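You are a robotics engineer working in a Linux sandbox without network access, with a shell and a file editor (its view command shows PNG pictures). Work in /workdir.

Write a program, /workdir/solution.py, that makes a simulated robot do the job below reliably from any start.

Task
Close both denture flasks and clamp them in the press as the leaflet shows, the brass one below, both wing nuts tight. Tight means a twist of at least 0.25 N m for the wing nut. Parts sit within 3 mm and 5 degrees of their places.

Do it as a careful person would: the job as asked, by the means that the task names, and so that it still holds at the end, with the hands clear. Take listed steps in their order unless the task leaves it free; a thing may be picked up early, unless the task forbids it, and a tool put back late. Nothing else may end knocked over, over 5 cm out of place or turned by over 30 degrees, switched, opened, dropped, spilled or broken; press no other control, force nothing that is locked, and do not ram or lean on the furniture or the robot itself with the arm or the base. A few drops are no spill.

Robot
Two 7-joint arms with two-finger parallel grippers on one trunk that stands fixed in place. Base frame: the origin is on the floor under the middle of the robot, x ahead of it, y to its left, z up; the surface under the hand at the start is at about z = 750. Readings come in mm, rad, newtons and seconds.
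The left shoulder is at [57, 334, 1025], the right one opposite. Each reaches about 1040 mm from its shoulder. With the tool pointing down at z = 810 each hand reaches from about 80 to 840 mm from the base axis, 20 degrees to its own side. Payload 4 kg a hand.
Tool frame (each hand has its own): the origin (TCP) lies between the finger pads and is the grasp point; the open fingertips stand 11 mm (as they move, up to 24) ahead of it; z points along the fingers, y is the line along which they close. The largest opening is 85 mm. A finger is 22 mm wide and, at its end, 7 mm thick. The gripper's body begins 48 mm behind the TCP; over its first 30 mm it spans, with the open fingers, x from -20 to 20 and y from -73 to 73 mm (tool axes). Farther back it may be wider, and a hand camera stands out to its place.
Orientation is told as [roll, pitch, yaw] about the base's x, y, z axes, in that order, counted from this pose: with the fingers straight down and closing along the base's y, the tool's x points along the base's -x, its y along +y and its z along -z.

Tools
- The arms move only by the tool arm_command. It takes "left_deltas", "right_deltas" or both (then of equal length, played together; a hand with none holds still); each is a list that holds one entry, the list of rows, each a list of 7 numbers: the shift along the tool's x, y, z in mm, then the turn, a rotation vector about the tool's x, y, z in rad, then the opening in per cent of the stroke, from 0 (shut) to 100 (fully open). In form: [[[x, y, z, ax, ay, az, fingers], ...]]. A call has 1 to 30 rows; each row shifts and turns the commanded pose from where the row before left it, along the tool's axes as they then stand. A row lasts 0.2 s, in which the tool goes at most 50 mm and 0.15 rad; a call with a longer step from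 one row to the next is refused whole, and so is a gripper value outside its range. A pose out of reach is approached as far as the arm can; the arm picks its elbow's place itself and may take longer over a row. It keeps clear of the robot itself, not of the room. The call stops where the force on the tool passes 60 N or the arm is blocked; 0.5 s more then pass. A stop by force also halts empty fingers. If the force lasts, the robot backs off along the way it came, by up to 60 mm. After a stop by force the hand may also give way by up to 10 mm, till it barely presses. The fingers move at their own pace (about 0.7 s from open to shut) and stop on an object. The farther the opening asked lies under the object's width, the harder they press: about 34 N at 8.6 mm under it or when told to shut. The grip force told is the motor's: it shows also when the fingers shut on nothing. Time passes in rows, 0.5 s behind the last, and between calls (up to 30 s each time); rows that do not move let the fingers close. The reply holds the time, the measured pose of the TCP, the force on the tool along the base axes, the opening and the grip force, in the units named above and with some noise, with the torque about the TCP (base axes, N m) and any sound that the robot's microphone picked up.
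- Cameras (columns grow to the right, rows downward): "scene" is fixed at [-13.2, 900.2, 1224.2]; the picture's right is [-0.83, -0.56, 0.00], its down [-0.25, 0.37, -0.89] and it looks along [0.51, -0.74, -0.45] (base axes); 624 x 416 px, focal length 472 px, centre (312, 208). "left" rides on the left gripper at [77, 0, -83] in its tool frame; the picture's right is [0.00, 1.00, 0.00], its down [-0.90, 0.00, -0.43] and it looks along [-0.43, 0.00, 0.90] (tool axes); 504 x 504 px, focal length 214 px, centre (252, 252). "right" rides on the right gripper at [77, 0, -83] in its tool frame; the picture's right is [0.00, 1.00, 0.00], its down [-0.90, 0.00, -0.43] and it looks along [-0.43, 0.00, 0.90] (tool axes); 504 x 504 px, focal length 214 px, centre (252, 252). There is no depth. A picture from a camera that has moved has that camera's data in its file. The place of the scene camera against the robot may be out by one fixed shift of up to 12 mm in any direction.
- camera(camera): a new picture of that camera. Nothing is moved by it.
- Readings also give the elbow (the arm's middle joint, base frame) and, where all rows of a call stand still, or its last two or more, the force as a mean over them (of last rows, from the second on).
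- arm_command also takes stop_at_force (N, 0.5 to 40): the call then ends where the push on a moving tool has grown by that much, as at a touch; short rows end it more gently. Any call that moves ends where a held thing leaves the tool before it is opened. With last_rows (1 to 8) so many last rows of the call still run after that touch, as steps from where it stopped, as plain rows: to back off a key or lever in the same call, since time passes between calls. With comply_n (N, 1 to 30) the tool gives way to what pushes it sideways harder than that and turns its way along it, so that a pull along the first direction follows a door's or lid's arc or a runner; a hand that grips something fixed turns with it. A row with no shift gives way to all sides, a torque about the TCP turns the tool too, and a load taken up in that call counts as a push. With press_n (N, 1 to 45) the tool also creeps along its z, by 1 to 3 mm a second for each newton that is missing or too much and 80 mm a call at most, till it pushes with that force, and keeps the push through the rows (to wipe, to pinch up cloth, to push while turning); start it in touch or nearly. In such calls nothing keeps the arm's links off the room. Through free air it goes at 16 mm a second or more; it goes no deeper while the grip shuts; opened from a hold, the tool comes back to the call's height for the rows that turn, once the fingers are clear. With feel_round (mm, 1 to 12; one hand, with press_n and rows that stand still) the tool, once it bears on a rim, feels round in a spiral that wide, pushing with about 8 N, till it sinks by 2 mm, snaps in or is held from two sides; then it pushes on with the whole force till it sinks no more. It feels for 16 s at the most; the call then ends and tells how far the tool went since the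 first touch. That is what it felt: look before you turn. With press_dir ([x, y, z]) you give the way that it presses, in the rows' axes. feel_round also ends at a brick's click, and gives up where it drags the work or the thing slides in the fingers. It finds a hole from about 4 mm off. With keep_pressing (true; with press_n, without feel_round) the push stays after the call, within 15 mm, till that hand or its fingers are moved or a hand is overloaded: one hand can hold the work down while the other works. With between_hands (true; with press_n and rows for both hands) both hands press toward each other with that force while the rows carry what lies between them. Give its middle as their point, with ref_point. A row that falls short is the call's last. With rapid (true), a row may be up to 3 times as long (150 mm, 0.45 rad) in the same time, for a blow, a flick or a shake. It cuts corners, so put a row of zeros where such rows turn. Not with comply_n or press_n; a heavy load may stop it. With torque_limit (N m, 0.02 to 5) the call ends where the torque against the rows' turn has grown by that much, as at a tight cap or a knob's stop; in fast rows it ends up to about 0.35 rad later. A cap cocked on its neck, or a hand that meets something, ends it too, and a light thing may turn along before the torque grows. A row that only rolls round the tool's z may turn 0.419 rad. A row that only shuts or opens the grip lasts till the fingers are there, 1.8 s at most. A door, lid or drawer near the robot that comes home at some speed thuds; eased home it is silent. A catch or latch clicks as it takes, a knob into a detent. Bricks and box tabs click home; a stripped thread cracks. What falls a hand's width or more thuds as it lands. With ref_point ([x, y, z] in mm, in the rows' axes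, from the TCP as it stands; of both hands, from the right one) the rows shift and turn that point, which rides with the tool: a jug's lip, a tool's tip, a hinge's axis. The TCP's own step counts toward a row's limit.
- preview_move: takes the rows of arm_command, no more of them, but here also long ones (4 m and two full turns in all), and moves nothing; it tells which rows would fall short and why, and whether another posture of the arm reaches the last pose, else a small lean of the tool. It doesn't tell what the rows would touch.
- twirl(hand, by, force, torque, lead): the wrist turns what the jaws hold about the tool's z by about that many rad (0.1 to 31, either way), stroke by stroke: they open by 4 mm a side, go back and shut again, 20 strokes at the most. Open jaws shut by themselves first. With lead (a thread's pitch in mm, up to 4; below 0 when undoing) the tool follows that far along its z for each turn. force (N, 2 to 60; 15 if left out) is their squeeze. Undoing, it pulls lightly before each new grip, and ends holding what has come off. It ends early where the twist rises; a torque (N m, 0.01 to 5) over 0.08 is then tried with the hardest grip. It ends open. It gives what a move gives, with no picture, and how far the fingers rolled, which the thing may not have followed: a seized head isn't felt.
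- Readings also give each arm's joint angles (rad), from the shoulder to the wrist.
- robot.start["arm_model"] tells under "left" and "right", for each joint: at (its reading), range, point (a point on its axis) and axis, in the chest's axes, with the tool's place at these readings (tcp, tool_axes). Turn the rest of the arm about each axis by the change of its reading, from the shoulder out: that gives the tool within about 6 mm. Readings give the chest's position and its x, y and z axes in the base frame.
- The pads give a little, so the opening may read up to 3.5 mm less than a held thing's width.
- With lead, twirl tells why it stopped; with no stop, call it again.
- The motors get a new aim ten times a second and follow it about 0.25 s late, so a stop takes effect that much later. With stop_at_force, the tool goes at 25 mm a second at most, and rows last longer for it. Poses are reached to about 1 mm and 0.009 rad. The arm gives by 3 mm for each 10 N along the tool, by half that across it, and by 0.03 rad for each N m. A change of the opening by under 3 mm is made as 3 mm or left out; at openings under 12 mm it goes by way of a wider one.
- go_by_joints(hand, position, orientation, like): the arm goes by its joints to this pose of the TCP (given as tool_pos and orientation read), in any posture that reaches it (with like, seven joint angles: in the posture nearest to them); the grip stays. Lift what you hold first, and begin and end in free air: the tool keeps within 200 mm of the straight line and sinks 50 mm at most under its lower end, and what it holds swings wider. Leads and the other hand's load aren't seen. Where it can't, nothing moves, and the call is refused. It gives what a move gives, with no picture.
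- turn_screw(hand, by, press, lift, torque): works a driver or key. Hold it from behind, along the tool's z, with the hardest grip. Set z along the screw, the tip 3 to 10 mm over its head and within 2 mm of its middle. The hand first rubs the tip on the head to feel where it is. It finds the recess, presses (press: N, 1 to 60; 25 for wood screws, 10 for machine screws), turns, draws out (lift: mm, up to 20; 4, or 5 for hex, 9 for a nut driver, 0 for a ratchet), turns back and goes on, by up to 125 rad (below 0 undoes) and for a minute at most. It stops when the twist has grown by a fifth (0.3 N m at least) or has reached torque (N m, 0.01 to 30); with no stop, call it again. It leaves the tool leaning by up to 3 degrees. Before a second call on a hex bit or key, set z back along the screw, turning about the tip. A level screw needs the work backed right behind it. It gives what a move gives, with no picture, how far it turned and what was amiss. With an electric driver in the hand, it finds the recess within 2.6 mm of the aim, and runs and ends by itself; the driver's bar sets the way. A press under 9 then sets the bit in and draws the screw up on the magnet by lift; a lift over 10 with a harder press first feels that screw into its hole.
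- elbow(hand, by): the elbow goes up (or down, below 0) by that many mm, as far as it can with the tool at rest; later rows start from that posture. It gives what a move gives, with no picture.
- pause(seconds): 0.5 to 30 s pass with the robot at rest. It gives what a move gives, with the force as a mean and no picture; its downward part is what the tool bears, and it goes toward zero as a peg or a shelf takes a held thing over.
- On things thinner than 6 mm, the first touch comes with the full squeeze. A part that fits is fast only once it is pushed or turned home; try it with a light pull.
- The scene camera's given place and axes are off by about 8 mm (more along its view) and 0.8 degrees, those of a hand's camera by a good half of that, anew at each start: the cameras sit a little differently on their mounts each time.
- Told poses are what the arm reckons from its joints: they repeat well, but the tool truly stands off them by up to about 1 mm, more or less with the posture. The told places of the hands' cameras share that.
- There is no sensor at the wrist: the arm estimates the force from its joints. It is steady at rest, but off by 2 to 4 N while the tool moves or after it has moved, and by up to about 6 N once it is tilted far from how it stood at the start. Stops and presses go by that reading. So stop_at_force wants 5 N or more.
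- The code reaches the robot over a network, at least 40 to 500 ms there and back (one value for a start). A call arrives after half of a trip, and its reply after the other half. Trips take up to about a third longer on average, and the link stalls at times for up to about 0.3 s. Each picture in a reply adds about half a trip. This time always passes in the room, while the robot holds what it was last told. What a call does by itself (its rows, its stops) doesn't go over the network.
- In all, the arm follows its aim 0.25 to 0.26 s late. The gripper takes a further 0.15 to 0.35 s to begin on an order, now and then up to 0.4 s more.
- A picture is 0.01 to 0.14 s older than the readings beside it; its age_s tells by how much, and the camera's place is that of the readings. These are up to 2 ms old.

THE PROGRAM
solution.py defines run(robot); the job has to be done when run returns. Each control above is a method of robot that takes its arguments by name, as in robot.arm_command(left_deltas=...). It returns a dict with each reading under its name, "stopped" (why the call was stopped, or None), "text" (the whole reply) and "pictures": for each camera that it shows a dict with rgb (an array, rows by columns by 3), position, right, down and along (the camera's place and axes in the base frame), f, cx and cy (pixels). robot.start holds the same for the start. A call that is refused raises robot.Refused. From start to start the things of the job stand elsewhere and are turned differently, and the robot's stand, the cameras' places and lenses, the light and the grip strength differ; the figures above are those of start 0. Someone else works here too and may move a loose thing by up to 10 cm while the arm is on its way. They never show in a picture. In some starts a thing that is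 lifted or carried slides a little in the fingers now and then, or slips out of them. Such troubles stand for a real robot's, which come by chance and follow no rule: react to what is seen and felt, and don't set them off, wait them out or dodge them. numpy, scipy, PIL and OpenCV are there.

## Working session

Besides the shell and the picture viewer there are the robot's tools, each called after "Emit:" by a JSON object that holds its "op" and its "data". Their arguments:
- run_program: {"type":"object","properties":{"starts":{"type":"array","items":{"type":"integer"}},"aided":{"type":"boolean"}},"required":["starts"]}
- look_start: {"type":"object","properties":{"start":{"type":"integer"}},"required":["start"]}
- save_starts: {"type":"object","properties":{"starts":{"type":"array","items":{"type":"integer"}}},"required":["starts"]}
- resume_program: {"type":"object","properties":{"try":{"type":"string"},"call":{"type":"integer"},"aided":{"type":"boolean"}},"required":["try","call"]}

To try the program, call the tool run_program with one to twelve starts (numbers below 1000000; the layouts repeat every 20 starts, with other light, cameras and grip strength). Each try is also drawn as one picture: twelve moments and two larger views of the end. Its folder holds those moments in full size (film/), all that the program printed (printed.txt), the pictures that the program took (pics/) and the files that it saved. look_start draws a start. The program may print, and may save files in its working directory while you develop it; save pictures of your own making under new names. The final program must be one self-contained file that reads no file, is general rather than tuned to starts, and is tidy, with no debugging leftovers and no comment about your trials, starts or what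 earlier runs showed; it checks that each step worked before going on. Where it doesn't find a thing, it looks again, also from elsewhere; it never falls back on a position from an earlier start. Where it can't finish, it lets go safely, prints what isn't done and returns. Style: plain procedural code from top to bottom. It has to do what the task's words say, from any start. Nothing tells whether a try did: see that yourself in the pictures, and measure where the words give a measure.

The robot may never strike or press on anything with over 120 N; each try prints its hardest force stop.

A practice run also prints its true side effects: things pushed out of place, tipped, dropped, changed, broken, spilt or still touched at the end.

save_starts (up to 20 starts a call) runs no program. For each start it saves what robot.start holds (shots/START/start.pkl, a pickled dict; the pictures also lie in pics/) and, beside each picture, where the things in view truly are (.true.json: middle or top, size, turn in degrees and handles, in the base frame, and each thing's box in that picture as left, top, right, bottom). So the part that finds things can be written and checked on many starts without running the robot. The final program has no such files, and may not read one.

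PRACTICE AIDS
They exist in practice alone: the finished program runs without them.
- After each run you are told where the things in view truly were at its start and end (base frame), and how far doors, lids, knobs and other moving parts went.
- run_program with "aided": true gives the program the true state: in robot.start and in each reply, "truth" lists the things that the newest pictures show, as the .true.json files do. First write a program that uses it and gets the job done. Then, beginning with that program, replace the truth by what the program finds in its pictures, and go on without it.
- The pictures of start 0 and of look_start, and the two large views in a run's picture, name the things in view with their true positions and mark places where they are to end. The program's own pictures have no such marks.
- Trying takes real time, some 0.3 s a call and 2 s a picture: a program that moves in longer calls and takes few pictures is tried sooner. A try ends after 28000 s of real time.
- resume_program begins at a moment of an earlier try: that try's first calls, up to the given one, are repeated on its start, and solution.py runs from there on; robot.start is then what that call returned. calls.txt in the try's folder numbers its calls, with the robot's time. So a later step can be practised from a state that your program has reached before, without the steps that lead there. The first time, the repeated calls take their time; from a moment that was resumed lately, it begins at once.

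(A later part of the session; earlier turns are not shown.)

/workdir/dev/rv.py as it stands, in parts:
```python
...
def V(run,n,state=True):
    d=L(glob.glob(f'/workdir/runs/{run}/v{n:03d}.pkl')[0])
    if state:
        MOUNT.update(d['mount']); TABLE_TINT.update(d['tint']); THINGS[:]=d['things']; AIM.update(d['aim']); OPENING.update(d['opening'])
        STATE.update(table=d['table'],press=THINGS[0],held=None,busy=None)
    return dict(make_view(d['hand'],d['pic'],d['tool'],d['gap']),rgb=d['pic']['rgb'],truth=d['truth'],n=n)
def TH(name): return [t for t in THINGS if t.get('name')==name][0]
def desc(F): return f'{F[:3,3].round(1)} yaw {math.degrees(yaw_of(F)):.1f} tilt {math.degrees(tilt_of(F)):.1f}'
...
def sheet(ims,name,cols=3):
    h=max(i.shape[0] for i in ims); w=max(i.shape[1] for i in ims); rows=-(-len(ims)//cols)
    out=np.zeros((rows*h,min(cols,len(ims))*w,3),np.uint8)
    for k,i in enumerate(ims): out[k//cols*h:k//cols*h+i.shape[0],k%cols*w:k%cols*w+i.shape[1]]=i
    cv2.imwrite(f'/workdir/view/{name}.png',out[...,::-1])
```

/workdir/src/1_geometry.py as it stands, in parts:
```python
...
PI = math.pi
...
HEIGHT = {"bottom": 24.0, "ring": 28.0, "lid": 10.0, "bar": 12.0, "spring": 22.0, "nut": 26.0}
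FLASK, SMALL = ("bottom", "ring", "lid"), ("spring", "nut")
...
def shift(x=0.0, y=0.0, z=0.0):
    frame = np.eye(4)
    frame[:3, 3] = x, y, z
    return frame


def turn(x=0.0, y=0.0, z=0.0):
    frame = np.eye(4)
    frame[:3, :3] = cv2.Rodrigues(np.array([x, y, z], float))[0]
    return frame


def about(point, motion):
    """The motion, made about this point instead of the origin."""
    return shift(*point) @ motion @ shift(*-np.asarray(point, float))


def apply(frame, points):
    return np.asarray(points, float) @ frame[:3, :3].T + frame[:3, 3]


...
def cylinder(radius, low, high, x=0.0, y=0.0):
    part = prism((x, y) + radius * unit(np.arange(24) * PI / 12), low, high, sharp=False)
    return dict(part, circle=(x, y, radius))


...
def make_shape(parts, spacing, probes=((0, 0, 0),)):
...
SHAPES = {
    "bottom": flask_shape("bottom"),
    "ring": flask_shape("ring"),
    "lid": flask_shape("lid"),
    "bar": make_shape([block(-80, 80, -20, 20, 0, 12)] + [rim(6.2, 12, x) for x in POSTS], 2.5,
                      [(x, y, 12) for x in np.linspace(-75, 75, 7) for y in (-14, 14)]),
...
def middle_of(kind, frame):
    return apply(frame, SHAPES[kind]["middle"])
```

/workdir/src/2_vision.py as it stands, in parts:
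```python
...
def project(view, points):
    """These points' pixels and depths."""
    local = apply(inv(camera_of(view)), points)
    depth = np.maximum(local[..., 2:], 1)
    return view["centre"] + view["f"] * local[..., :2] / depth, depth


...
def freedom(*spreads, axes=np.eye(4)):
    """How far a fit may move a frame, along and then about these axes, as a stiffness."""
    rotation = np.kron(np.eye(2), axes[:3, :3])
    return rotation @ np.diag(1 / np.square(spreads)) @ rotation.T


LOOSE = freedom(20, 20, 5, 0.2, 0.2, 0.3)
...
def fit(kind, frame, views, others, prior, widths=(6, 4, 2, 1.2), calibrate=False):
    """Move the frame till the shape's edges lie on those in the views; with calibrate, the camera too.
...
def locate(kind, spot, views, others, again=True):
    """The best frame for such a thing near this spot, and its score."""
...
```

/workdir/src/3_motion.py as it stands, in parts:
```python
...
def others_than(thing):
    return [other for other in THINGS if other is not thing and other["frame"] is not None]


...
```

Emit:
{"op": "run_program", "data": {"starts": [50,52,53,54,55,57,59], "aided": true}}

```text
start 50: the program ran to its end; ended at 564 s after 199 calls; force stops 0; side effects: none; picture: runs/038_start50/film.png
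truly, at the start (base frame, mm): flask press middle [482.0, 50.0, 843.0], turned -92.0 degrees; brass flask bottom middle [284.0, 428.0, 778.0], turned -103.0 degrees; brass flask ring middle [514.0, 450.0, 773.0], turned -13.0 degrees; brass flask lid middle [476.0, 252.0, 766.0], turned 158.0 degrees; alloy flask bottom middle [299.0, -98.0, 778.0], turned 82.0 degrees; alloy flask ring middle [492.0, -156.0, 775.0], turned -94.0 degrees; alloy flask lid middle [545.0, -365.0, 766.0], turned 14.0 degrees; pressure bar middle [350.0, -372.0, 762.0], turned -143.0 degrees; press spring middle [344.0, 231.0, 769.0], turned -141.0 degrees; press spring middle [320.0, 141.0, 761.0], turned -102.0 degrees; wing nut middle [297.0, 203.0, 771.0], turned 81.0 degrees; wing nut middle [346.0, 7.0, 763.0], turned 21.0 degrees; right flask board middle [404.0, -220.0, 758.0], turned -94.0 degrees; flask press leaflet middle [697.0, 73.0, 883.0], turned -92.0 degrees; left flask board middle [373.0, 317.0, 760.0], turned -90.0 degrees
truly, at the end (base frame, mm): flask press middle [482.0, 50.0, 843.0], turned -92.0 degrees; brass flask bottom middle [483.0, 50.0, 786.0], turned -92.0 degrees; brass flask ring middle [484.0, 50.0, 807.0], turned -92.0 degrees; brass flask lid middle [484.0, 50.0, 826.0], turned -92.0 degrees; alloy flask bottom middle [387.0, -68.0, 775.0], turned 95.0 degrees; alloy flask ring middle [492.0, -156.0, 775.0], turned -94.0 degrees; alloy flask lid middle [545.0, -365.0, 766.0], turned 14.0 degrees; pressure bar middle [350.0, -372.0, 762.0], turned -143.0 degrees; press spring middle [344.0, 231.0, 769.0], turned -141.0 degrees; press spring middle [320.0, 141.0, 761.0], turned -102.0 degrees; wing nut middle [297.0, 203.0, 771.0], turned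 81.0 degrees; wing nut middle [333.0, 20.0, 763.0], turned 6.0 degrees; right flask board middle [404.0, -220.0, 758.0], turned -94.0 degrees; left flask board middle [373.0, 317.0, 760.0], turned -90.0 degrees
alloy bottom: it has slipped out of the fingers
Stopped: the alloy bottom was not found. Not done: alloy bottom, alloy ring, alloy lid, bar, first spring, second spring, first nut, second nut, tightening

start 52: the program ran to its end; ended at 1097 s after 502 calls; force stops 0; side effects: none; picture: runs/038_start52/film.png
truly, at the start (base frame, mm): flask press middle [492.0, 58.0, 843.0], turned -87.0 degrees; brass flask bottom middle [311.0, 209.0, 778.0], turned 140.0 degrees; brass flask ring middle [601.0, 434.0, 775.0], turned 53.0 degrees; brass flask lid middle [529.0, 299.0, 766.0], turned 87.0 degrees; alloy flask bottom middle [289.0, -158.0, 777.0], turned -150.0 degrees; alloy flask ring middle [308.0, 49.0, 767.0], turned -5.0 degrees; alloy flask lid middle [585.0, -121.0, 766.0], turned -5.0 degrees; pressure bar middle [615.0, -366.0, 763.0], turned 84.0 degrees; press spring middle [472.0, 523.0, 761.0], turned -67.0 degrees; press spring middle [388.0, -29.0, 761.0], turned -76.0 degrees; wing nut middle [409.0, 549.0, 763.0], turned 159.0 degrees; wing nut middle [628.0, 136.0, 763.0], turned -133.0 degrees; right flask board middle [464.0, -222.0, 758.0], turned -86.0 degrees; left flask board middle [455.0, 340.0, 760.0], turned -90.0 degrees; flask press leaflet middle [792.0, 66.0, 883.0], turned -86.0 degrees
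truly, at the end (base frame, mm): flask press middle [492.0, 58.0, 843.0], turned -87.0 degrees; brass flask bottom middle [492.0, 58.0, 786.0], turned -87.0 degrees; brass flask ring middle [493.0, 58.0, 807.0], turned -87.0 degrees; brass flask lid middle [493.0, 58.0, 826.0], turned 93.0 degrees; alloy flask bottom middle [493.0, 58.0, 848.0], turned -87.0 degrees; alloy flask ring middle [492.0, 57.0, 869.0], turned -87.0 degrees; alloy flask lid middle [492.0, 57.0, 888.0], turned -86.0 degrees; pressure bar middle [493.0, 58.0, 896.0], turned 93.0 degrees; press spring middle [496.0, -8.0, 912.0], turned -75.0 degrees; press spring middle [488.0, 123.0, 913.0], turned -76.0 degrees; wing nut middle [496.0, -8.0, 936.0], turned 62.0 degrees; wing nut middle [488.0, 124.0, 937.0], turned -134.0 degrees; left flask board middle [455.0, 340.0, 760.0], turned -90.0 degrees; right flask board middle [464.0, -222.0, 758.0], turned -86.0 degrees
brass bottom: it has slipped out of the fingers
bar: it has slipped out of the fingers
bar: it does not lie right
Both flasks are clamped in the press and both nuts are tight.

start 53: the program ran to its end; ended at 1539 s after 645 calls; force stops 0; side effects: none; picture: runs/038_start53/film.png
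truly, at the start (base frame, mm): flask press middle [591.0, 84.0, 843.0], turned -87.0 degrees; brass flask bottom middle [463.0, 481.0, 778.0], turned 83.0 degrees; brass flask ring middle [657.0, 557.0, 772.0], turned -74.0 degrees; brass flask lid middle [589.0, 274.0, 766.0], turned -2.0 degrees; alloy flask bottom middle [444.0, -123.0, 778.0], turned -91.0 degrees; alloy flask ring middle [598.0, -116.0, 775.0], turned -71.0 degrees; alloy flask lid middle [552.0, -352.0, 764.0], turned 148.0 degrees; pressure bar middle [371.0, -288.0, 764.0], turned -79.0 degrees; press spring middle [709.0, 357.0, 769.0], turned 142.0 degrees; press spring middle [447.0, 127.0, 761.0], turned -119.0 degrees; wing nut middle [366.0, 359.0, 763.0], turned 65.0 degrees; wing nut middle [464.0, 79.0, 763.0], turned -170.0 degrees; left flask board middle [555.0, 390.0, 760.0], turned -90.0 degrees; right flask board middle [527.0, -194.0, 758.0], turned -91.0 degrees; flask press leaflet middle [864.0, 112.0, 883.0], turned -96.0 degrees
truly, at the end (base frame, mm): flask press middle [591.0, 84.0, 843.0], turned -87.0 degrees; brass flask bottom middle [592.0, 84.0, 786.0], turned -87.0 degrees; brass flask ring middle [592.0, 84.0, 807.0], turned 93.0 degrees; brass flask lid middle [593.0, 85.0, 826.0], turned 93.0 degrees; alloy flask bottom middle [592.0, 85.0, 848.0], turned -87.0 degrees; alloy flask ring middle [592.0, 84.0, 869.0], turned 93.0 degrees; alloy flask lid middle [592.0, 84.0, 888.0], turned 93.0 degrees; pressure bar middle [592.0, 84.0, 896.0], turned 93.0 degrees; press spring middle [595.0, 18.0, 913.0], turned 139.0 degrees; press spring middle [588.0, 149.0, 913.0], turned -135.0 degrees; wing nut middle [588.0, 150.0, 938.0], turned -119.0 degrees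; wing nut middle [483.0, 57.0, 760.0], turned -139.0 degrees; left flask board middle [555.0, 390.0, 760.0], turned -90.0 degrees; right flask board middle [527.0, -194.0, 758.0], turned -91.0 degrees
brass ring: it has been moved
brass ring: it has slipped out of the fingers
alloy bottom: it has slipped out of the fingers
alloy lid: it has slipped out of the fingers
alloy lid: it has slipped out of the fingers
first nut: there is no way to take it
first nut: there is no way to take it
first nut: there is no way to take it
first nut: there is no way to take it
first nut: there is no way to take it
first nut: there is no way to take it
second nut: there is no way to take it
second nut: there is no way to take it
second nut: there is no way to take it
second nut: there is no way to take it
second nut: there is no way to take it
second nut: there is no way to take it
second nut: there is no way to take it
second nut: there is no way to take it
second nut: there is no way to take it
second nut: there is no way to take it
Stopped: the second nut could not be put in place. Not done: second nut, tightening

start 54: the program ran to its end; ended at 1182 s after 478 calls; force stops 0; side effects: none; picture: runs/038_start54/film.png
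truly, at the start (base frame, mm): flask press middle [583.0, 55.0, 843.0], turned -90.0 degrees; brass flask bottom middle [424.0, 103.0, 770.0], turned -9.0 degrees; brass flask ring middle [682.0, 408.0, 774.0], turned 81.0 degrees; brass flask lid middle [580.0, 241.0, 766.0], turned -32.0 degrees; alloy flask bottom middle [347.0, -121.0, 778.0], turned 5.0 degrees; alloy flask ring middle [485.0, -116.0, 775.0], turned -91.0 degrees; alloy flask lid middle [615.0, -301.0, 766.0], turned -103.0 degrees; pressure bar middle [372.0, -286.0, 768.0], turned -97.0 degrees; press spring middle [638.0, 534.0, 761.0], turned 97.0 degrees; press spring middle [370.0, 503.0, 760.0], turned -176.0 degrees; wing nut middle [409.0, 412.0, 771.0], turned 112.0 degrees; wing nut middle [344.0, -4.0, 763.0], turned 151.0 degrees; left flask board middle [505.0, 340.0, 760.0], turned -90.0 degrees; right flask board middle [508.0, -194.0, 758.0], turned -92.0 degrees
truly, at the end (base frame, mm): flask press middle [583.0, 55.0, 843.0], turned -90.0 degrees; brass flask bottom middle [583.0, 55.0, 786.0], turned -90.0 degrees; brass flask ring middle [584.0, 55.0, 807.0], turned -91.0 degrees; brass flask lid middle [584.0, 55.0, 826.0], turned -90.0 degrees; alloy flask bottom middle [583.0, 55.0, 848.0], turned -90.0 degrees; alloy flask ring middle [583.0, 55.0, 869.0], turned -90.0 degrees; alloy flask lid middle [583.0, 55.0, 888.0], turned 90.0 degrees; pressure bar middle [584.0, 55.0, 896.0], turned 90.0 degrees; press spring middle [583.0, 120.0, 913.0], turned 97.0 degrees; press spring middle [584.0, -11.0, 912.0], turned 15.0 degrees; wing nut middle [583.0, -11.0, 936.0], turned 83.0 degrees; wing nut middle [583.0, 121.0, 937.0], turned -130.0 degrees; left flask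 board middle [505.0, 340.0, 760.0], turned -90.0 degrees; right flask board middle [508.0, -194.0, 758.0], turned -92.0 degrees
Both flasks are clamped in the press and both nuts are tight.

start 55: the program ran to its end; ended at 981 s after 429 calls; force stops 0; side effects: none; picture: runs/038_start55/film.png
truly, at the start (base frame, mm): flask press middle [585.0, 22.0, 843.0], turned -100.0 degrees; brass flask bottom middle [419.0, 284.0, 778.0], turned -88.0 degrees; brass flask ring middle [638.0, 337.0, 775.0], turned -95.0 degrees; brass flask lid middle [603.0, 205.0, 766.0], turned 80.0 degrees; alloy flask bottom middle [352.0, -108.0, 777.0], turned -34.0 degrees; alloy flask ring middle [576.0, -193.0, 775.0], turned -91.0 degrees; alloy flask lid middle [595.0, -413.0, 765.0], turned 149.0 degrees; pressure bar middle [434.0, -358.0, 771.0], turned 134.0 degrees; press spring middle [393.0, 0.0, 761.0], turned -130.0 degrees; press spring middle [403.0, 451.0, 760.0], turned 5.0 degrees; wing nut middle [375.0, 91.0, 763.0], turned 65.0 degrees; wing nut middle [323.0, 249.0, 763.0], turned -90.0 degrees; left flask board middle [505.0, 290.0, 760.0], turned -90.0 degrees; right flask board middle [491.0, -262.0, 758.0], turned -91.0 degrees; flask press leaflet middle [817.0, 26.0, 883.0], turned -87.0 degrees
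truly, at the end (base frame, mm): flask press middle [585.0, 22.0, 843.0], turned -100.0 degrees; brass flask bottom middle [585.0, 22.0, 786.0], turned -100.0 degrees; brass flask ring middle [585.0, 22.0, 807.0], turned -100.0 degrees; brass flask lid middle [585.0, 22.0, 826.0], turned 80.0 degrees; alloy flask bottom middle [585.0, 22.0, 848.0], turned -100.0 degrees; alloy flask ring middle [585.0, 22.0, 869.0], turned -100.0 degrees; alloy flask lid middle [430.0, -221.0, 766.0], turned 170.0 degrees; pressure bar middle [434.0, -358.0, 771.0], turned 133.0 degrees; press spring middle [393.0, 0.0, 761.0], turned -130.0 degrees; press spring middle [403.0, 451.0, 760.0], turned 5.0 degrees; wing nut middle [375.0, 91.0, 763.0], turned 65.0 degrees; wing nut middle [323.0, 249.0, 763.0], turned -90.0 degrees; right flask board middle [491.0, -262.0, 758.0], turned -91.0 degrees; left flask board middle [505.0, 290.0, 760.0], turned -90.0 degrees
brass lid: the fingers met something
brass lid: it has slipped out of the fingers
alloy bottom: it has shifted in the fingers
Stopped: the alloy lid could not be put in place. Not done: alloy lid, bar, first spring, second spring, first nut, second nut, tightening

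start 57: the program ran to its end; ended at 978 s after 442 calls; force stops 0; side effects: none; picture: runs/038_start57/film.png
truly, at the start (base frame, mm): flask press middle [458.0, 117.0, 843.0], turned -102.0 degrees; brass flask bottom middle [406.0, 565.0, 777.0], turned -68.0 degrees; brass flask ring middle [587.0, 490.0, 773.0], turned -68.0 degrees; brass flask lid middle [282.0, 180.0, 758.0], turned 13.0 degrees; alloy flask bottom middle [276.0, -31.0, 778.0], turned 70.0 degrees; alloy flask ring middle [536.0, -112.0, 775.0], turned -178.0 degrees; alloy flask lid middle [490.0, -305.0, 765.0], turned 135.0 degrees; pressure bar middle [422.0, -78.0, 764.0], turned 67.0 degrees; press spring middle [502.0, 351.0, 769.0], turned -152.0 degrees; press spring middle [318.0, 438.0, 769.0], turned -107.0 degrees; wing nut middle [305.0, 79.0, 763.0], turned -176.0 degrees; wing nut middle [244.0, 389.0, 771.0], turned -148.0 degrees; left flask board middle [401.0, 419.0, 760.0], turned -90.0 degrees; right flask board middle [407.0, -148.0, 758.0], turned -95.0 degrees; flask press leaflet middle [719.0, 119.0, 883.0], turned -90.0 degrees
truly, at the end (base frame, mm): flask press middle [458.0, 117.0, 843.0], turned -102.0 degrees; brass flask bottom middle [457.0, 117.0, 786.0], turned -102.0 degrees; brass flask ring middle [458.0, 117.0, 807.0], turned -102.0 degrees; brass flask lid middle [457.0, 117.0, 826.0], turned 79.0 degrees; alloy flask bottom middle [458.0, 117.0, 848.0], turned -102.0 degrees; alloy flask ring middle [458.0, 117.0, 869.0], turned -102.0 degrees; alloy flask lid middle [458.0, 117.0, 888.0], turned -102.0 degrees; pressure bar middle [457.0, 117.0, 896.0], turned 78.0 degrees; press spring middle [471.0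, 182.0, 913.0], turned -151.0 degrees; press spring middle [444.0, 53.0, 913.0], turned -106.0 degrees; wing nut middle [471.0, 182.0, 937.0], turned -128.0 degrees; wing nut middle [444.0, 53.0, 936.0], turned 0.0 degrees; left flask board middle [401.0, 419.0, 760.0], turned -90.0 degrees; right flask board middle [407.0, -148.0, 758.0], turned -95.0 degrees; flask press leaflet middle [719.0, 119.0, 883.0], turned -90.0 degrees
Both flasks are clamped in the press and both nuts are tight.

start 59: the program ran to its end; ended at 1034 s after 469 calls; force stops 0; side effects: none; picture: runs/038_start59/film.png
truly, at the start (base frame, mm): flask press middle [591.0, 62.0, 843.0], turned -77.0 degrees; brass flask bottom middle [458.0, 528.0, 775.0], turned 127.0 degrees; brass flask ring middle [616.0, 535.0, 773.0], turned -17.0 degrees; brass flask lid middle [430.0, 127.0, 758.0], turned 170.0 degrees; alloy flask bottom middle [445.0, -162.0, 778.0], turned 30.0 degrees; alloy flask ring middle [633.0, -142.0, 775.0], turned -53.0 degrees; alloy flask lid middle [695.0, -303.0, 766.0], turned 46.0 degrees; pressure bar middle [431.0, -363.0, 764.0], turned -62.0 degrees; press spring middle [372.0, 413.0, 761.0], turned 103.0 degrees; press spring middle [462.0, -29.0, 761.0], turned 126.0 degrees; wing nut middle [667.0, 286.0, 771.0], turned 105.0 degrees; wing nut middle [552.0, 235.0, 771.0], turned -99.0 degrees; right flask board middle [563.0, -234.0, 758.0], turned -88.0 degrees; left flask board middle [567.0, 368.0, 760.0], turned -88.0 degrees
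truly, at the end (base frame, mm): flask press middle [591.0, 62.0, 843.0], turned -77.0 degrees; brass flask bottom middle [591.0, 62.0, 786.0], turned -77.0 degrees; brass flask ring middle [592.0, 62.0, 807.0], turned -77.0 degrees; brass flask lid middle [591.0, 62.0, 826.0], turned -77.0 degrees; alloy flask bottom middle [591.0, 62.0, 848.0], turned -77.0 degrees; alloy flask ring middle [590.0, 62.0, 869.0], turned -77.0 degrees; alloy flask lid middle [590.0, 62.0, 888.0], turned 104.0 degrees; pressure bar middle [591.0, 62.0, 896.0], turned -77.0 degrees; press spring middle [606.0, -2.0, 913.0], turned 112.0 degrees; press spring middle [576.0, 126.0, 913.0], turned 126.0 degrees; wing nut middle [606.0, -2.0, 937.0], turned 126.0 degrees; wing nut middle [576.0, 126.0, 937.0], turned -168.0 degrees; left flask board middle [567.0, 368.0, 760.0], turned -88.0 degrees; right flask board middle [563.0, -234.0, 758.0], turned -88.0 degrees
Both flasks are clamped in the press and both nuts are tight.
```

```bash
cd /workdir; cut -c1-200 runs/038_start50/log.txt | grep -A30 "inspect == alloy bottom" | head -36
```

```text
[257] inspect == alloy bottom v36 ok s0.75 m0.77 err[-0.8  0.7 -0. ] y-0 t0/0 
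[257] choose left cost0.0 w60 pick[296.  -93.5 801.9   0.5   0.   -0. ] put[485.6  47.8 871.9   3.8   0.   -0. ] 
[269] settle v37 s0.72 err[-0.5  0.7 -0. ] y-0 t0/0 
[277] see_held v38 s0.69/0.68 gap60.5 fz-4.0 slid[-1.3  0.8  0.5] rot[-0.3  0.4 -0.3] err[ 0.1  0.  -0.1] y-0 t0/0 z31.9 
[286]    stop {} stopped in row 18 (left hand): the held thing left the tool; the commanded pose is now the measured one
[286] TROUBLE it has slipped out of the fingers v38 ['hover_over', 'travel', 'go_clear', 'move', 'command', 'lose']
[290] let_go done 
[296] MOVED wing nut [[297.0, 203.0, 771.0], [346.0, 7.0, 763.0]] -> [333.0, 20.0, 763.0] 6.0 0
[300] inspect == alloy bottom v40 FAIL s0.11 m0.13 err[ 33.3 115.3  -5. ] y-95 t0/168 cpu6
[314] see_in_press False m0.52 
[314] inspect == alloy bottom v42 FAIL s0.14 m0.19 err[ 96.  119.3  73. ] y173 t0/168 cpu9
[328] see_in_press False m0.54 
[328] inspect == alloy bottom v44 FAIL s0.14 m0.19 err[ 96.  119.3  73. ] y173 t0/168 cpu9
[369] take_stock alloy bottom ?; alloy ring err[-0.3  0.9  0.1] y-0 t0/0; alloy lid err[-0.2  0.3 -3.9] y-0 t2/0; bar err[-1.1  0.2 -1.4] y-0 t4/5; first spring err[0.1 1.4 0. ] t1/0; second spring er
[369] look_again err[ 0.8  1.4 -0. ] y0 t0/0 cpu20
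[400] see_in_press False m0.53 
[400] inspect == alloy bottom v53 FAIL s0.16 m0.16 err[ 95.8 119.4  73. ] y173 t0/168 cpu9
[442] take_stock alloy bottom ?; alloy ring err[-0.4  0.8  0.1] y0 t0/0; alloy lid err[ 0.4  0.3 -3.4] y-1 t2/0; bar err[-0.6  1.2  1.4] y-1 t5/5; first spring err[0.6 0.9 0. ] t1/0; second spring err
[442] look_again err[ 0.6  1.1 -0. ] y0 t0/0 cpu21
[474] see_in_press False m0.38 
[474] inspect == alloy bottom v62 FAIL s0.15 m0.19 err[ 95.6 119.1  73. ] y173 t0/168 cpu11
[519] take_stock alloy bottom ?; alloy ring err[ 0.1  1.  -0.1] y-0 t0/0; alloy lid err[-0.8  0.6 -3.3] y-0 t2/0; bar err[-1.2  0.5 -0.7] y-0 t7/5; first spring err[0.2 1.1 0. ] t2/0; second spring er
[519] look_again err[ 0.7  1.3 -0. ] y0 t0/0 cpu19
[548] see_in_press False m0.53 
[548] inspect == alloy bottom v71 FAIL s0.17 m0.20 err[ 95.7 119.3  73. ] y173 t0/168 cpu11
```

```bash
cd /workdir; cut -c1-200 runs/038_start55/log.txt | grep -E "inspect|choose|TROUBLE" | sed -n 5,32p; echo; cut -c1-200 runs/038_start53/log.txt | grep -E "inspect|choose|TROUBLE|MOVED" | grep -A12 "first nut" | head -34
```

```text
[197] inspect == brass lid v29 FAIL s0.09 m0.12 err[ -17.3 -183.    60. ] y-0 t0/0 cpu9
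[268] inspect == brass lid v38 ok s0.78 m0.79 err[ 0.6  0.6 -0. ] y-0 t0/0 
[268] choose left cost-0.2 w18 pick[549.  215.5 782.9   3.   -0.   -0. ] put[530.9  31.8 842.9   3.   -0.   -0. ] 
[279] TROUBLE the fingers met something v39 ['<module>', 'run', 'install', 'attempt', 'move_part', 'pick_up']
[303] inspect == brass lid v43 ok s0.77 m0.80 err[ 0.3  0.2 -0. ] y0 t0/0 cpu9
[303] choose left cost1.7 w18 pick[512.2 267.6 784.8   2.9  -0.   -0. ] put[530.9  31.8 844.8   3.   -0.   -0. ] 
[321] TROUBLE it has slipped out of the fingers v45 ['hover_over', 'travel', 'go_clear', 'move', 'command', 'lose']
[392] inspect == brass lid v54 ok s0.75 m0.79 err[ 0.5  0.5 -0. ] y-0 t0/0 
[392] choose left cost-0.2 w18 pick[580.7 249.3 782.9   2.9  -0.   -0. ] put[530.6  31.5 842.9   3.   -0.   -0. ] 
[440] inspect == alloy bottom v61 ok s0.57 m0.77 err[-0.2  0.3 -1. ] y-0 t7/7 
[440] choose left cost0.0 w60 pick[ 350.5 -100.6  799.2    3.4   -0.1   -0. ] put[588.7  24.9 871.9   2.3  -0.   -0. ] 
[471] TROUBLE it has shifted in the fingers v65 ['install', 'attempt', 'move_part', 'set_in_press', 'see_held']
[478] TROUBLE it has shifted in the fingers v66 ['let_go', 'put_down', 'set_aside', 'see_held']
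[481] TROUBLE it has shifted in the fingers v67 ['let_go', 'put_down', 'set_aside', 'see_held']
[484] TROUBLE it has shifted in the fingers v68 ['let_go', 'put_down', 'set_aside', 'see_held']
[498] inspect == alloy bottom v70 ok s0.76 m0.83 err[ 0.9  0.6 -0. ] y0 t0/0 
[498] choose left cost0.0 w60 pick[548.7 225.5 801.9   2.9  -0.   -0. ] put[587.3  18.4 871.9   3.6  -0.   -0. ] 
[538] inspect == alloy ring v77 ok s0.75 m0.73 err[ 0.4  0.  -0. ] y-0 t0/0 
[538] choose right cost1.1 w24 pick[ 626.4 -194.   793.1   -1.6   -0.     0. ] put[634.5  13.5 887.1  -1.7  -0.   -0. ] 
[577] inspect == alloy lid v84 ok s0.66 m0.78 err[ 0.1  0.5 -0.1] y0 t7/7 
[577] choose none 
[577] choose right cost-0.2 w18 pick[ 623.  -367.1  787.8   -5.3    0.1   -0. ] put[ 375.3 -210.6  782.9   -3.3    0.     0. ] 
[617] inspect == alloy lid v89 ok s0.79 m0.81 err[ 0.4  0.1 -0. ] y-0 t0/0 
[617] choose none 
[617] choose right cost-0.2 w18 pick[ 375.8 -210.   782.9   -3.3   -0.    -0. ] put[ 439.4 -165.3  782.9   -4.9    0.     0. ] 
[657] inspect == alloy lid v94 ok s0.82 m0.86 err[ 0.4  0.5 -0. ] y-0 t0/0 
[657] choose none 
[657] choose right cost-0.2 w18 pick[ 439.1 -165.9  782.9   -4.9    0.    -0. ] put[ 375.3 -210.6  782.9   -3.3    0.     0. ] 

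[914] inspect == first nut v126 ok s0.57 m0.57 err[-0.   0.6  0.5] y0 t92/90 
[914] choose none 
[914] choose none 
[914] TROUBLE there is no way to take it v126 ['_run_code', '<module>', 'run', 'install', 'attempt', 'move_part']
[923] inspect == first nut v128 ok s0.56 m0.57 err[0.1 0.6 0.5] y0 t92/90 
[923] choose none 
[923] choose none 
[923] TROUBLE there is no way to take it v128 ['_run_code', '<module>', 'run', 'install', 'attempt', 'move_part']
[980] inspect == first nut v137 ok s0.57 m0.58 err[0.1 0.5 0.5] y0 t92/90 
[980] choose none 
[980] choose none 
[980] TROUBLE there is no way to take it v137 ['_run_code', '<module>', 'run', 'install', 'attempt', 'move_part']
[990] inspect == first nut v139 ok s0.56 m0.57 err[0.1 0.8 0.5] y0 t93/90 
[990] choose none 
[990] choose none 
[990] TROUBLE there is no way to take it v139 ['_run_code', '<module>', 'run', 'install', 'attempt', 'move_part']
[1045] inspect == first nut v148 ok s0.57 m0.58 err[0.1 0.8 0.5] y0 t92/90 
[1045] choose none 
[1045] choose none 
[1045] TROUBLE there is no way to take it v148 ['_run_code', '<module>', 'run', 'install', 'attempt', 'move_part']
[1054] inspect == first nut v150 ok s0.57 m0.57 err[0.2 0.4 0.5] y0 t92/90 
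[1054] choose none 
[1054] choose none 
[1054] TROUBLE there is no way to take it v150 ['_run_code', '<module>', 'run', 'install', 'attempt', 'move_part']
[1110] inspect == first nut v159 ok s0.61 m0.62 err[-0.3  1.2  0. ] y0 t0/0 
[1110] choose left cost1.0 w21 pick[365.7 360.2 782.2   1.1  -0.   -0. ] put[588.1 150.7 965.2   1.1   0.    0. ] 
[1263] inspect == second nut v166 ok s0.56 m0.57 err[0.  0.5 0.5] y0 t92/90 
[1263] choose none 
[1263] choose none 
[1263] TROUBLE there is no way to take it v166 ['_run_code', '<module>', 'run', 'install', 'attempt', 'move_part']
[1273] inspect == second nut v168 ok s0.55 m0.56 err[0.  0.4 0.5] y0 t92/90 
[1273] choose none 
[1273] choose none 
[1273] TROUBLE there is no way to take it v168 ['_run_code', '<module>', 'run', 'install', 'attempt', 'move_part']
```

```bash
cd /workdir; cat > /tmp/a.py <<'E'
exec(open('/workdir/dev/rv.py').read())
ims=[]
for r,n in (('038_start50',38),('038_start50',39),('038_start50',40),('038_start53',125),('038_start53',126),('038_start55',65)):
    v=V(r,n); ims.append(v['rgb'].astype(np.uint8))
sheet(ims,'a')
v=V('038_start50',40); print([t for t in v['truth'] if 'alloy flask bottom' in t['name']])
E
python3 /tmp/a.py; cut -c1-220 runs/038_start55/log.txt | sed -n '/^\[440\] choose/,/^\[498\]/p';  cut -c1-220 runs/038_start55/log.txt | sed -n '/^\[197\] inspect/,/^\[392\]/p' | cut -c1-180
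```

```text
[{'name': 'alloy flask bottom', 'centre': [387.0, -68.0, 775.0], 'size': [88.0, 124.0, 40.0], 'yaw': 95.0, 'tilt': 168, 'foot_top_z': [743.0, 808.0]}]
[440] choose left cost0.0 w60 pick[ 350.5 -100.6  799.2    3.4   -0.1   -0. ] put[588.7  24.9 871.9   2.3  -0.   -0. ] 
[453] settle v62 s0.78 err[-0.2  0.2 -1. ] y-0 t7/7 
[460] see_held v63 s0.71/0.71 gap60.9 fz-3.9 slid[ 0.3 -0.3  0.3] rot[ 0.1 -0.2 -0. ] err[ 0.3 -0.3 -0.2] y1 t7/7 z31.0 
[467] see_held v64 s0.66/0.66 gap60.9 fz-1.6 slid[-0.1 -0.8  0.5] rot[ 0.3 -0.1 -0.3] err[ 0.3 -0.  -0.6] y0 t0/0 z105.4 
[467] refit_press s0.72 err[ 0.3  0.2 -0. ] y0 t0/0 
[471]    stop {'stop_at_force': 9} stopped in row 9 (left hand): the force on the tool changed by as much as was asked; the commanded pose now li
[471] TROUBLE it has shifted in the fingers v65 ['install', 'attempt', 'move_part', 'set_in_press', 'see_held']
[472] is_fast False (884.5, -4.4, 881.4, -3.4) 
[478] TROUBLE it has shifted in the fingers v66 ['let_go', 'put_down', 'set_aside', 'see_held']
[481] TROUBLE it has shifted in the fingers v67 ['let_go', 'put_down', 'set_aside', 'see_held']
[484] TROUBLE it has shifted in the fingers v68 ['let_go', 'put_down', 'set_aside', 'see_held']
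[487]    stop {'stop_at_force': 8} stopped in row 7 (left hand): the force on the tool changed by as much as was asked; the commanded pose now li
[490] let_go done 
[498] inspect == alloy bottom v70 ok s0.76 m0.83 err[ 0.9  0.6 -0. ] y0 t0/0 
[197] inspect == brass lid v29 FAIL s0.09 m0.12 err[ -17.3 -183.    60. ] y-0 t0/0 cpu9
[242] take_stock brass lid err[ 0.8  0.4 -0.6] y-0 t1/0; alloy bottom err[-0.2  0.3 -0.8] y-1 t6/7; alloy ring err[ 0.4 -0.3 -1.3] y-0 t1/0; alloy lid err[ 0.6  0.2 -1.2] y-1 t5/7;
[242] look_again err[ 0.6  0.1 -0. ] y-0 t0/0 cpu17
[268] inspect == brass lid v38 ok s0.78 m0.79 err[ 0.6  0.6 -0. ] y-0 t0/0 
[268] choose left cost-0.2 w18 pick[549.  215.5 782.9   3.   -0.   -0. ] put[530.9  31.8 842.9   3.   -0.   -0. ] 
[276] settle v39 s0.77 err[ 0.6  0.7 -0. ] y-0 t0/0 
[279]    stop {'stop_at_force': 8} stopped in row 12 (left hand): the force on the tool changed by as much as was asked; the commanded pose now l
[279] TROUBLE the fingers met something v39 ['<module>', 'run', 'install', 'attempt', 'move_part', 'pick_up']
[282] let_go done 
[303] inspect == brass lid v43 ok s0.77 m0.80 err[ 0.3  0.2 -0. ] y0 t0/0 cpu9
[303] choose left cost1.7 w18 pick[512.2 267.6 784.8   2.9  -0.   -0. ] put[530.9  31.8 844.8   3.   -0.   -0. ] 
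[309] settle v44 s0.76 err[ 0.2  0.1 -0. ] y0 t0/0 
[319] see_held v45 s0.32/0.78 gap17.8 fz-4.4 slid[-4.3 -0.3 16.6] rot[ -1.3 -18.4   0.3] err[ 0.9  1.1 -0.3] y0 t19/19 z117.1 
[321]    stop {} stopped in row 5 (left hand): the held thing left the tool; the commanded pose is now the measured one
[321] TROUBLE it has slipped out of the fingers v45 ['hover_over', 'travel', 'go_clear', 'move', 'command', 'lose']
[325] let_go done 
[361] take_stock brass lid err[ 0.9  0.3 -1.2] y-0 t1/0; alloy bottom err[ 0.1  0.1 -0.5] y-0 t7/7; alloy ring err[ 0.1 -0.  -0.6] y-0 t1/0; alloy lid err[ 0.7 -0.1 -2.4] y-1 t4/7;
[361] look_again err[ 0.2 -0.1 -0. ] y-0 t0/0 cpu22
[392] inspect == brass lid v54 ok s0.75 m0.79 err[ 0.5  0.5 -0. ] y-0 t0/0 
```

View /workdir/view/a.png

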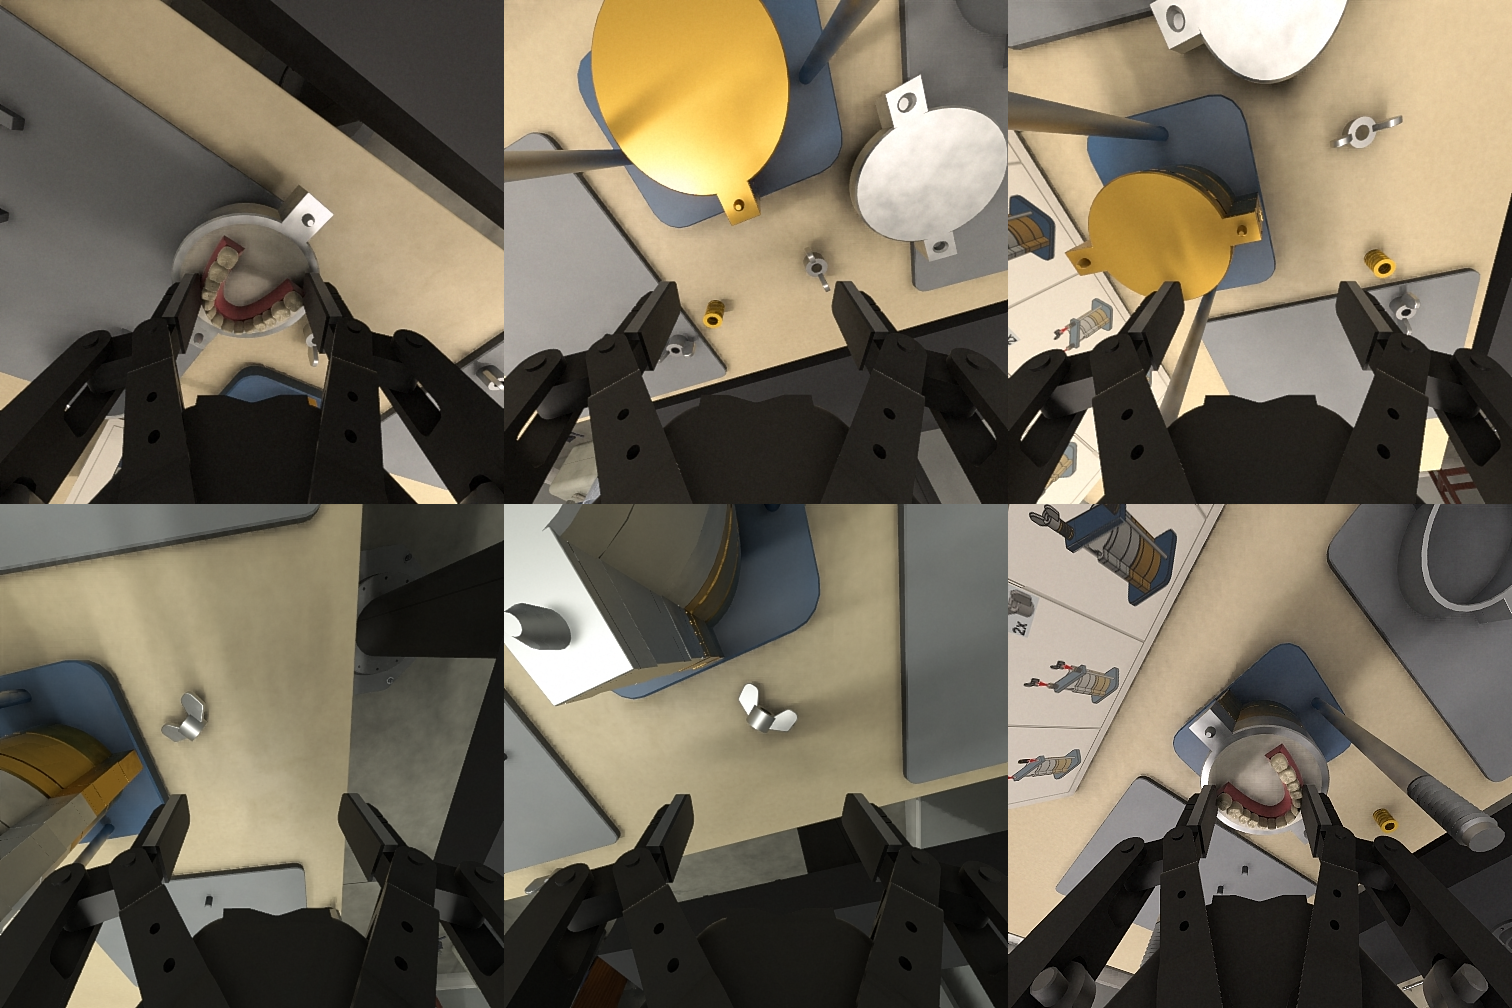

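```bash
cd /workdir; for d in runs/03[3-8]_*; do python3 - $d <<'E'
import sys,re
d=sys.argv[1]; cur=None; out={}
for l in open(d+'/log.txt'):
    m=re.search(r'inspect == (\w+ \w+)',l)
    if m: cur=m[1]
    m=re.search(r'see_held.*fz(\S+).*rot\[ *(\S+) +(\S+)',l)
    if m and cur and 'lid' in cur: out.setdefault(cur,[]).append(m[3])
print(d[5:],*[f"{k[0]}:{'/'.join(v[:3])}" for k,v in out.items()])
E
done; cat > /tmp/a.py <<'E'
exec(open('/workdir/dev/rv.py').read())
ims=[]
def crop(v,p,r=22):
    px,_=project(v,np.array(p)); x,y=np.round(px).astype(int); x=np.clip(x,r,503-r); y=np.clip(y,r,503-r)
    return cv2.resize(v['rgb'][y-r:y+r,x-r:x+r].astype(np.uint8),None,fx=5,fy=5,interpolation=cv2.INTER_CUBIC)
import re
for r in ('038_start50','038_start53'):
  for m in list(re.finditer(r'== (\w+ (?:bottom|ring|lid)) v(\d+) ok',open(f'/workdir/runs/{r}/log.txt').read()))[:3]:
    n=int(m[2]); V(r,n+1); t=TH(m[1]); F=t['frame'].copy()
    for k in (n-1,n):
        v=V(r,k,False)
        for s in (-1,1): ims.append(crop(v,apply(F,(0,53*s,HEIGHT[t['kind']]))))
v=V('038_start50',39); 
for x,y in ((402,103),(436,245)): ims.append(cv2.resize(v['rgb'][y-22:y+22,x-22:x+22].astype(np.uint8),None,fx=5,fy=5,interpolation=cv2.INTER_CUBIC))
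sheet(ims,'a',8)
E
python3 /tmp/a.py
```

```text
033_start21 b:-74.3/-75.6/0.2 a:-0./-0.2/-0.1
033_start22 b:-66.4/-71.2/0.5 a:-1./-1.1/-1.2
033_start26 b:-65./-70.7/1.3 a:-0.1/0./0.1
033_start7 b:-75.5/-76./0.5 a:0.5/-0.3/0.
034_start21
035_start21 b:-72.2/-74.6/0.1 a:-0.2/-0.2/-0.2
035_start25 b:-68.8/-73.9/1.1 a:-0.4/-0.6/-0.2
035_start29 b:-74.2/-74.5/-59.3 a:-0.5/-0.5/-0.3
035_start36 b:-58.7/-62./1.2 a:-0.5/-3.1/-0.5
035_start38 b:0.4/0.2/0.3 a:0.1/-0.7/-0.1
035_start7 b:-74.9/-76.4/0.5 a:-0.1/-0.4/-1.
036_start25 b:-68.7/-74.1/1.1 a:-0.1/-0.1/-0.5
036_start36 b:-0.5/-12.3/0.7 a:0.3/0.3/0.
036_start7 b:-75.2/-76.3/0.8 a:0.7/0.3/0.4
037_start40 b:-68.9/-72.1/1. a:-0./-12.2/-0.1
037_start43 b:-0.3/0.1/0.7 a:-0.7/-1./-1.2
037_start44 b:-14.6/-27.3/0.8 a:0.6/0.1/0.1
037_start48 b:-5.1/-64.1/1. a:-0.3/-3.9/-0.1
037_start50
037_start51 b:0.1/0.3/0.8 a:0.5/1.2/1.1
038_start50 b:-68./-74.4/0.4
038_start52 b:-58.2/-65.7/1. a:0.3/-0.3/-0.2
038_start53 b:-68.3/-72./0.9 a:-0.2/-0.5/0.6
038_start54 b:0.3/-0.1/0.1 a:-0.3/-1.2/-0.6
038_start55 b:-18.4/0.4/-9.1 a:-0.3/0.3/0.2
038_start57 b:0.5/0.4/0.4 a:0.2/-4./-0.2
038_start59 b:-6.2/-38.5/-61.7 a:0.5/0.7/0.6
```

View /workdir/view/a.png

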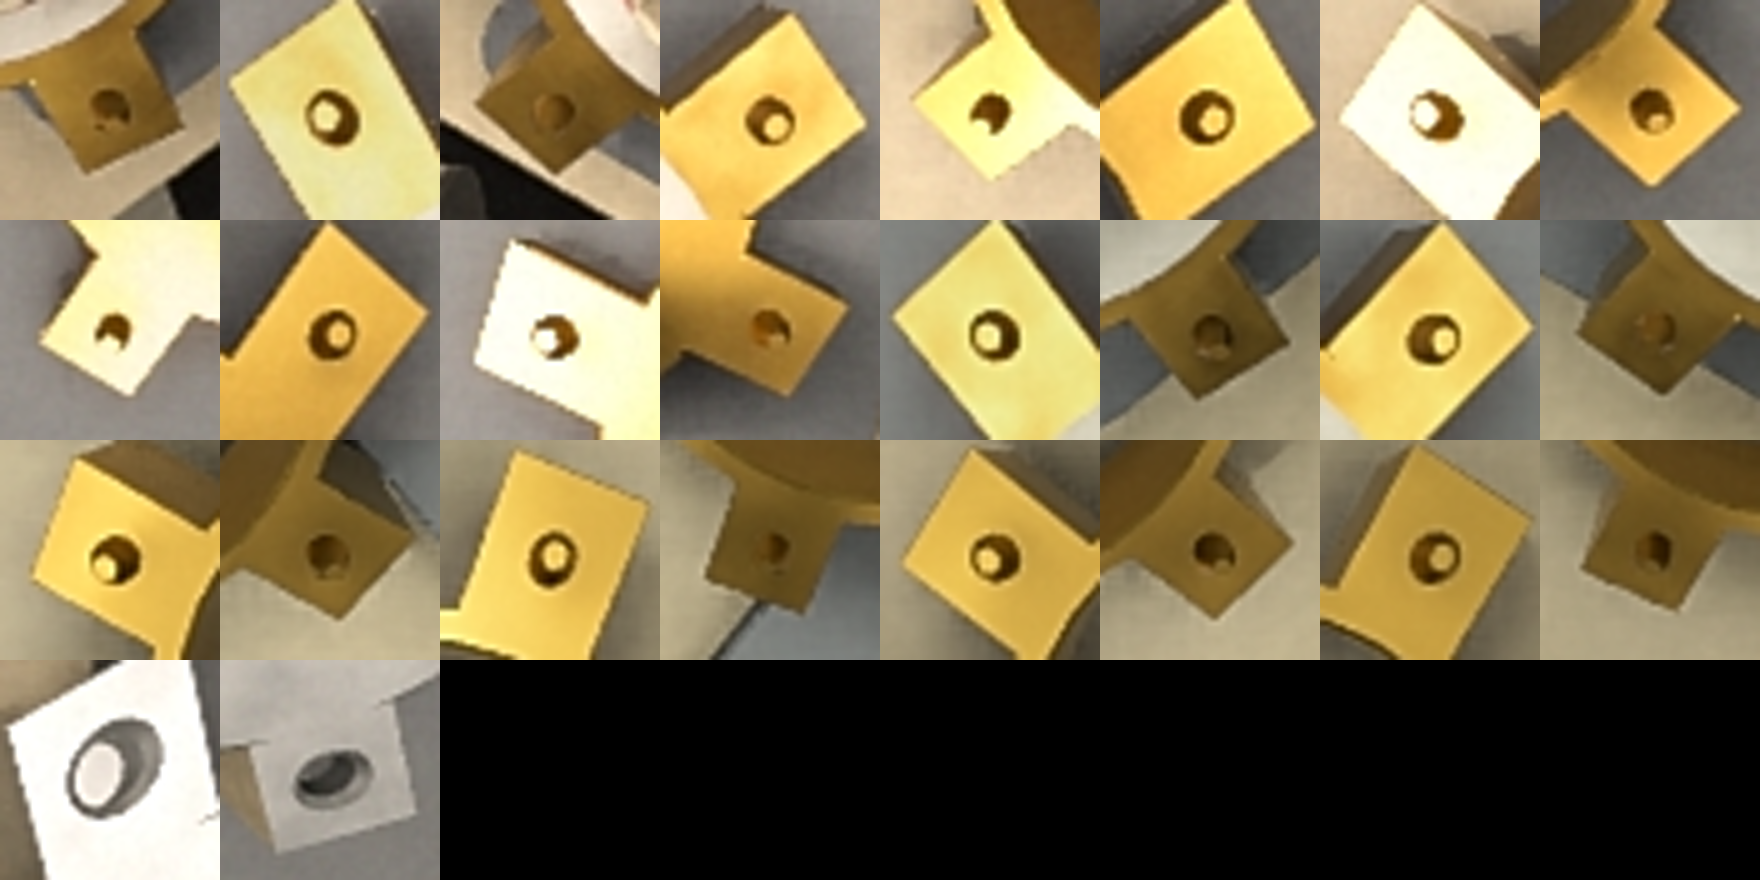

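```bash
cd /workdir; cat > /tmp/a.py <<'E'
exec(open('/workdir/dev/rv.py').read())
import re
vs=[V('038_start50',39),V('038_start50',40)]; t=TH('alloy bottom'); oth=others_than(t)
for k in FLASK:
    F,s=locate(k,np.array([387,-68.]),vs,oth); print(k,desc(F),s)
    if k=='bottom':
        G,s=fit(k,F@about((0,0,12),turn(y=PI)),vs,oth,LOOSE); print(desc(G),s,middle_of(k,G))
def hs(kind,F,vs,oth,r):
    SHAPES['hole']=make_shape([cylinder(r,0,0,0,y) for y in (-53,53)],0.8)
    top=HEIGHT[kind] if F[2,2]>0 else 0
    return fit('hole',F@shift(z=top),vs,oth,freedom(.3,.3,.3,.001,.001,.005),(1.2,))[1]
print([round(hs('bottom',G,vs,oth,r),2) for r in (2.5,3,3.5,4,4.5,5,5.5,6)])
for r in ('038_start50','038_start53','038_start55','037_start44'):
  for m in list(re.finditer(r'== (\w+ (?:ring|lid)) v(\d+) ok',open(f'/workdir/runs/{r}/log.txt').read()))[:3]:
    n=int(m[2]); V(r,n+1); t=TH(m[1]); vs=[V(r,k,False) for k in (n-1,n)]
    print(m[1],[round(hs(t['kind'],t['frame'],vs,others_than(t),r),2) for r in (2.5,3,3.5,4,4.5,5,5.5,6)])
E
python3 /tmp/a.py | sed 's/np.float64//g'
```

```text
bottom [386.9 -68.4 770.3] yaw 94.9 tilt 10.0 0.48559411589897633
[388.4 -64.5 793.9] yaw -84.3 tilt 169.5 0.6880479281422114 [387.86 -66.67 782.12]
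ring [385.  -71.  763.6] yaw 93.6 tilt 13.2 0.34824759161241153
lid [388.9 -65.3 772.4] yaw 90.6 tilt 4.7 0.34536631885460584
[(0.17), (0.28), (0.45), (0.54), (0.73), (0.87), (0.66), (0.39)]
brass ring [(0.53), (0.62), (0.57), (0.41), (0.28), (0.2), (0.1), (0.04)]
brass lid [(0.53), (0.62), (0.56), (0.38), (0.22), (0.15), (0.07), (0.03)]
brass ring [(0.44), (0.5), (0.42), (0.32), (0.22), (0.13), (0.08), (0.05)]
brass ring [(0.51), (0.57), (0.53), (0.39), (0.25), (0.14), (0.07), (0.05)]
brass ring [(0.45), (0.52), (0.5), (0.38), (0.27), (0.17), (0.09), (0.06)]
brass ring [(0.44), (0.53), (0.5), (0.38), (0.26), (0.17), (0.09), (0.06)]
brass lid [(0.5), (0.53), (0.47), (0.38), (0.26), (0.18), (0.1), (0.07)]
brass lid [(0.49), (0.52), (0.5), (0.4), (0.29), (0.2), (0.12), (0.07)]
brass ring [(0.47), (0.54), (0.47), (0.32), (0.21), (0.09), (0.06), (0.08)]
brass lid [(0.58), (0.61), (0.5), (0.3), (0.19), (0.13), (0.07), (0.03)]
alloy ring [(0.52), (0.63), (0.61), (0.43), (0.27), (0.2), (0.14), (0.06)]
```

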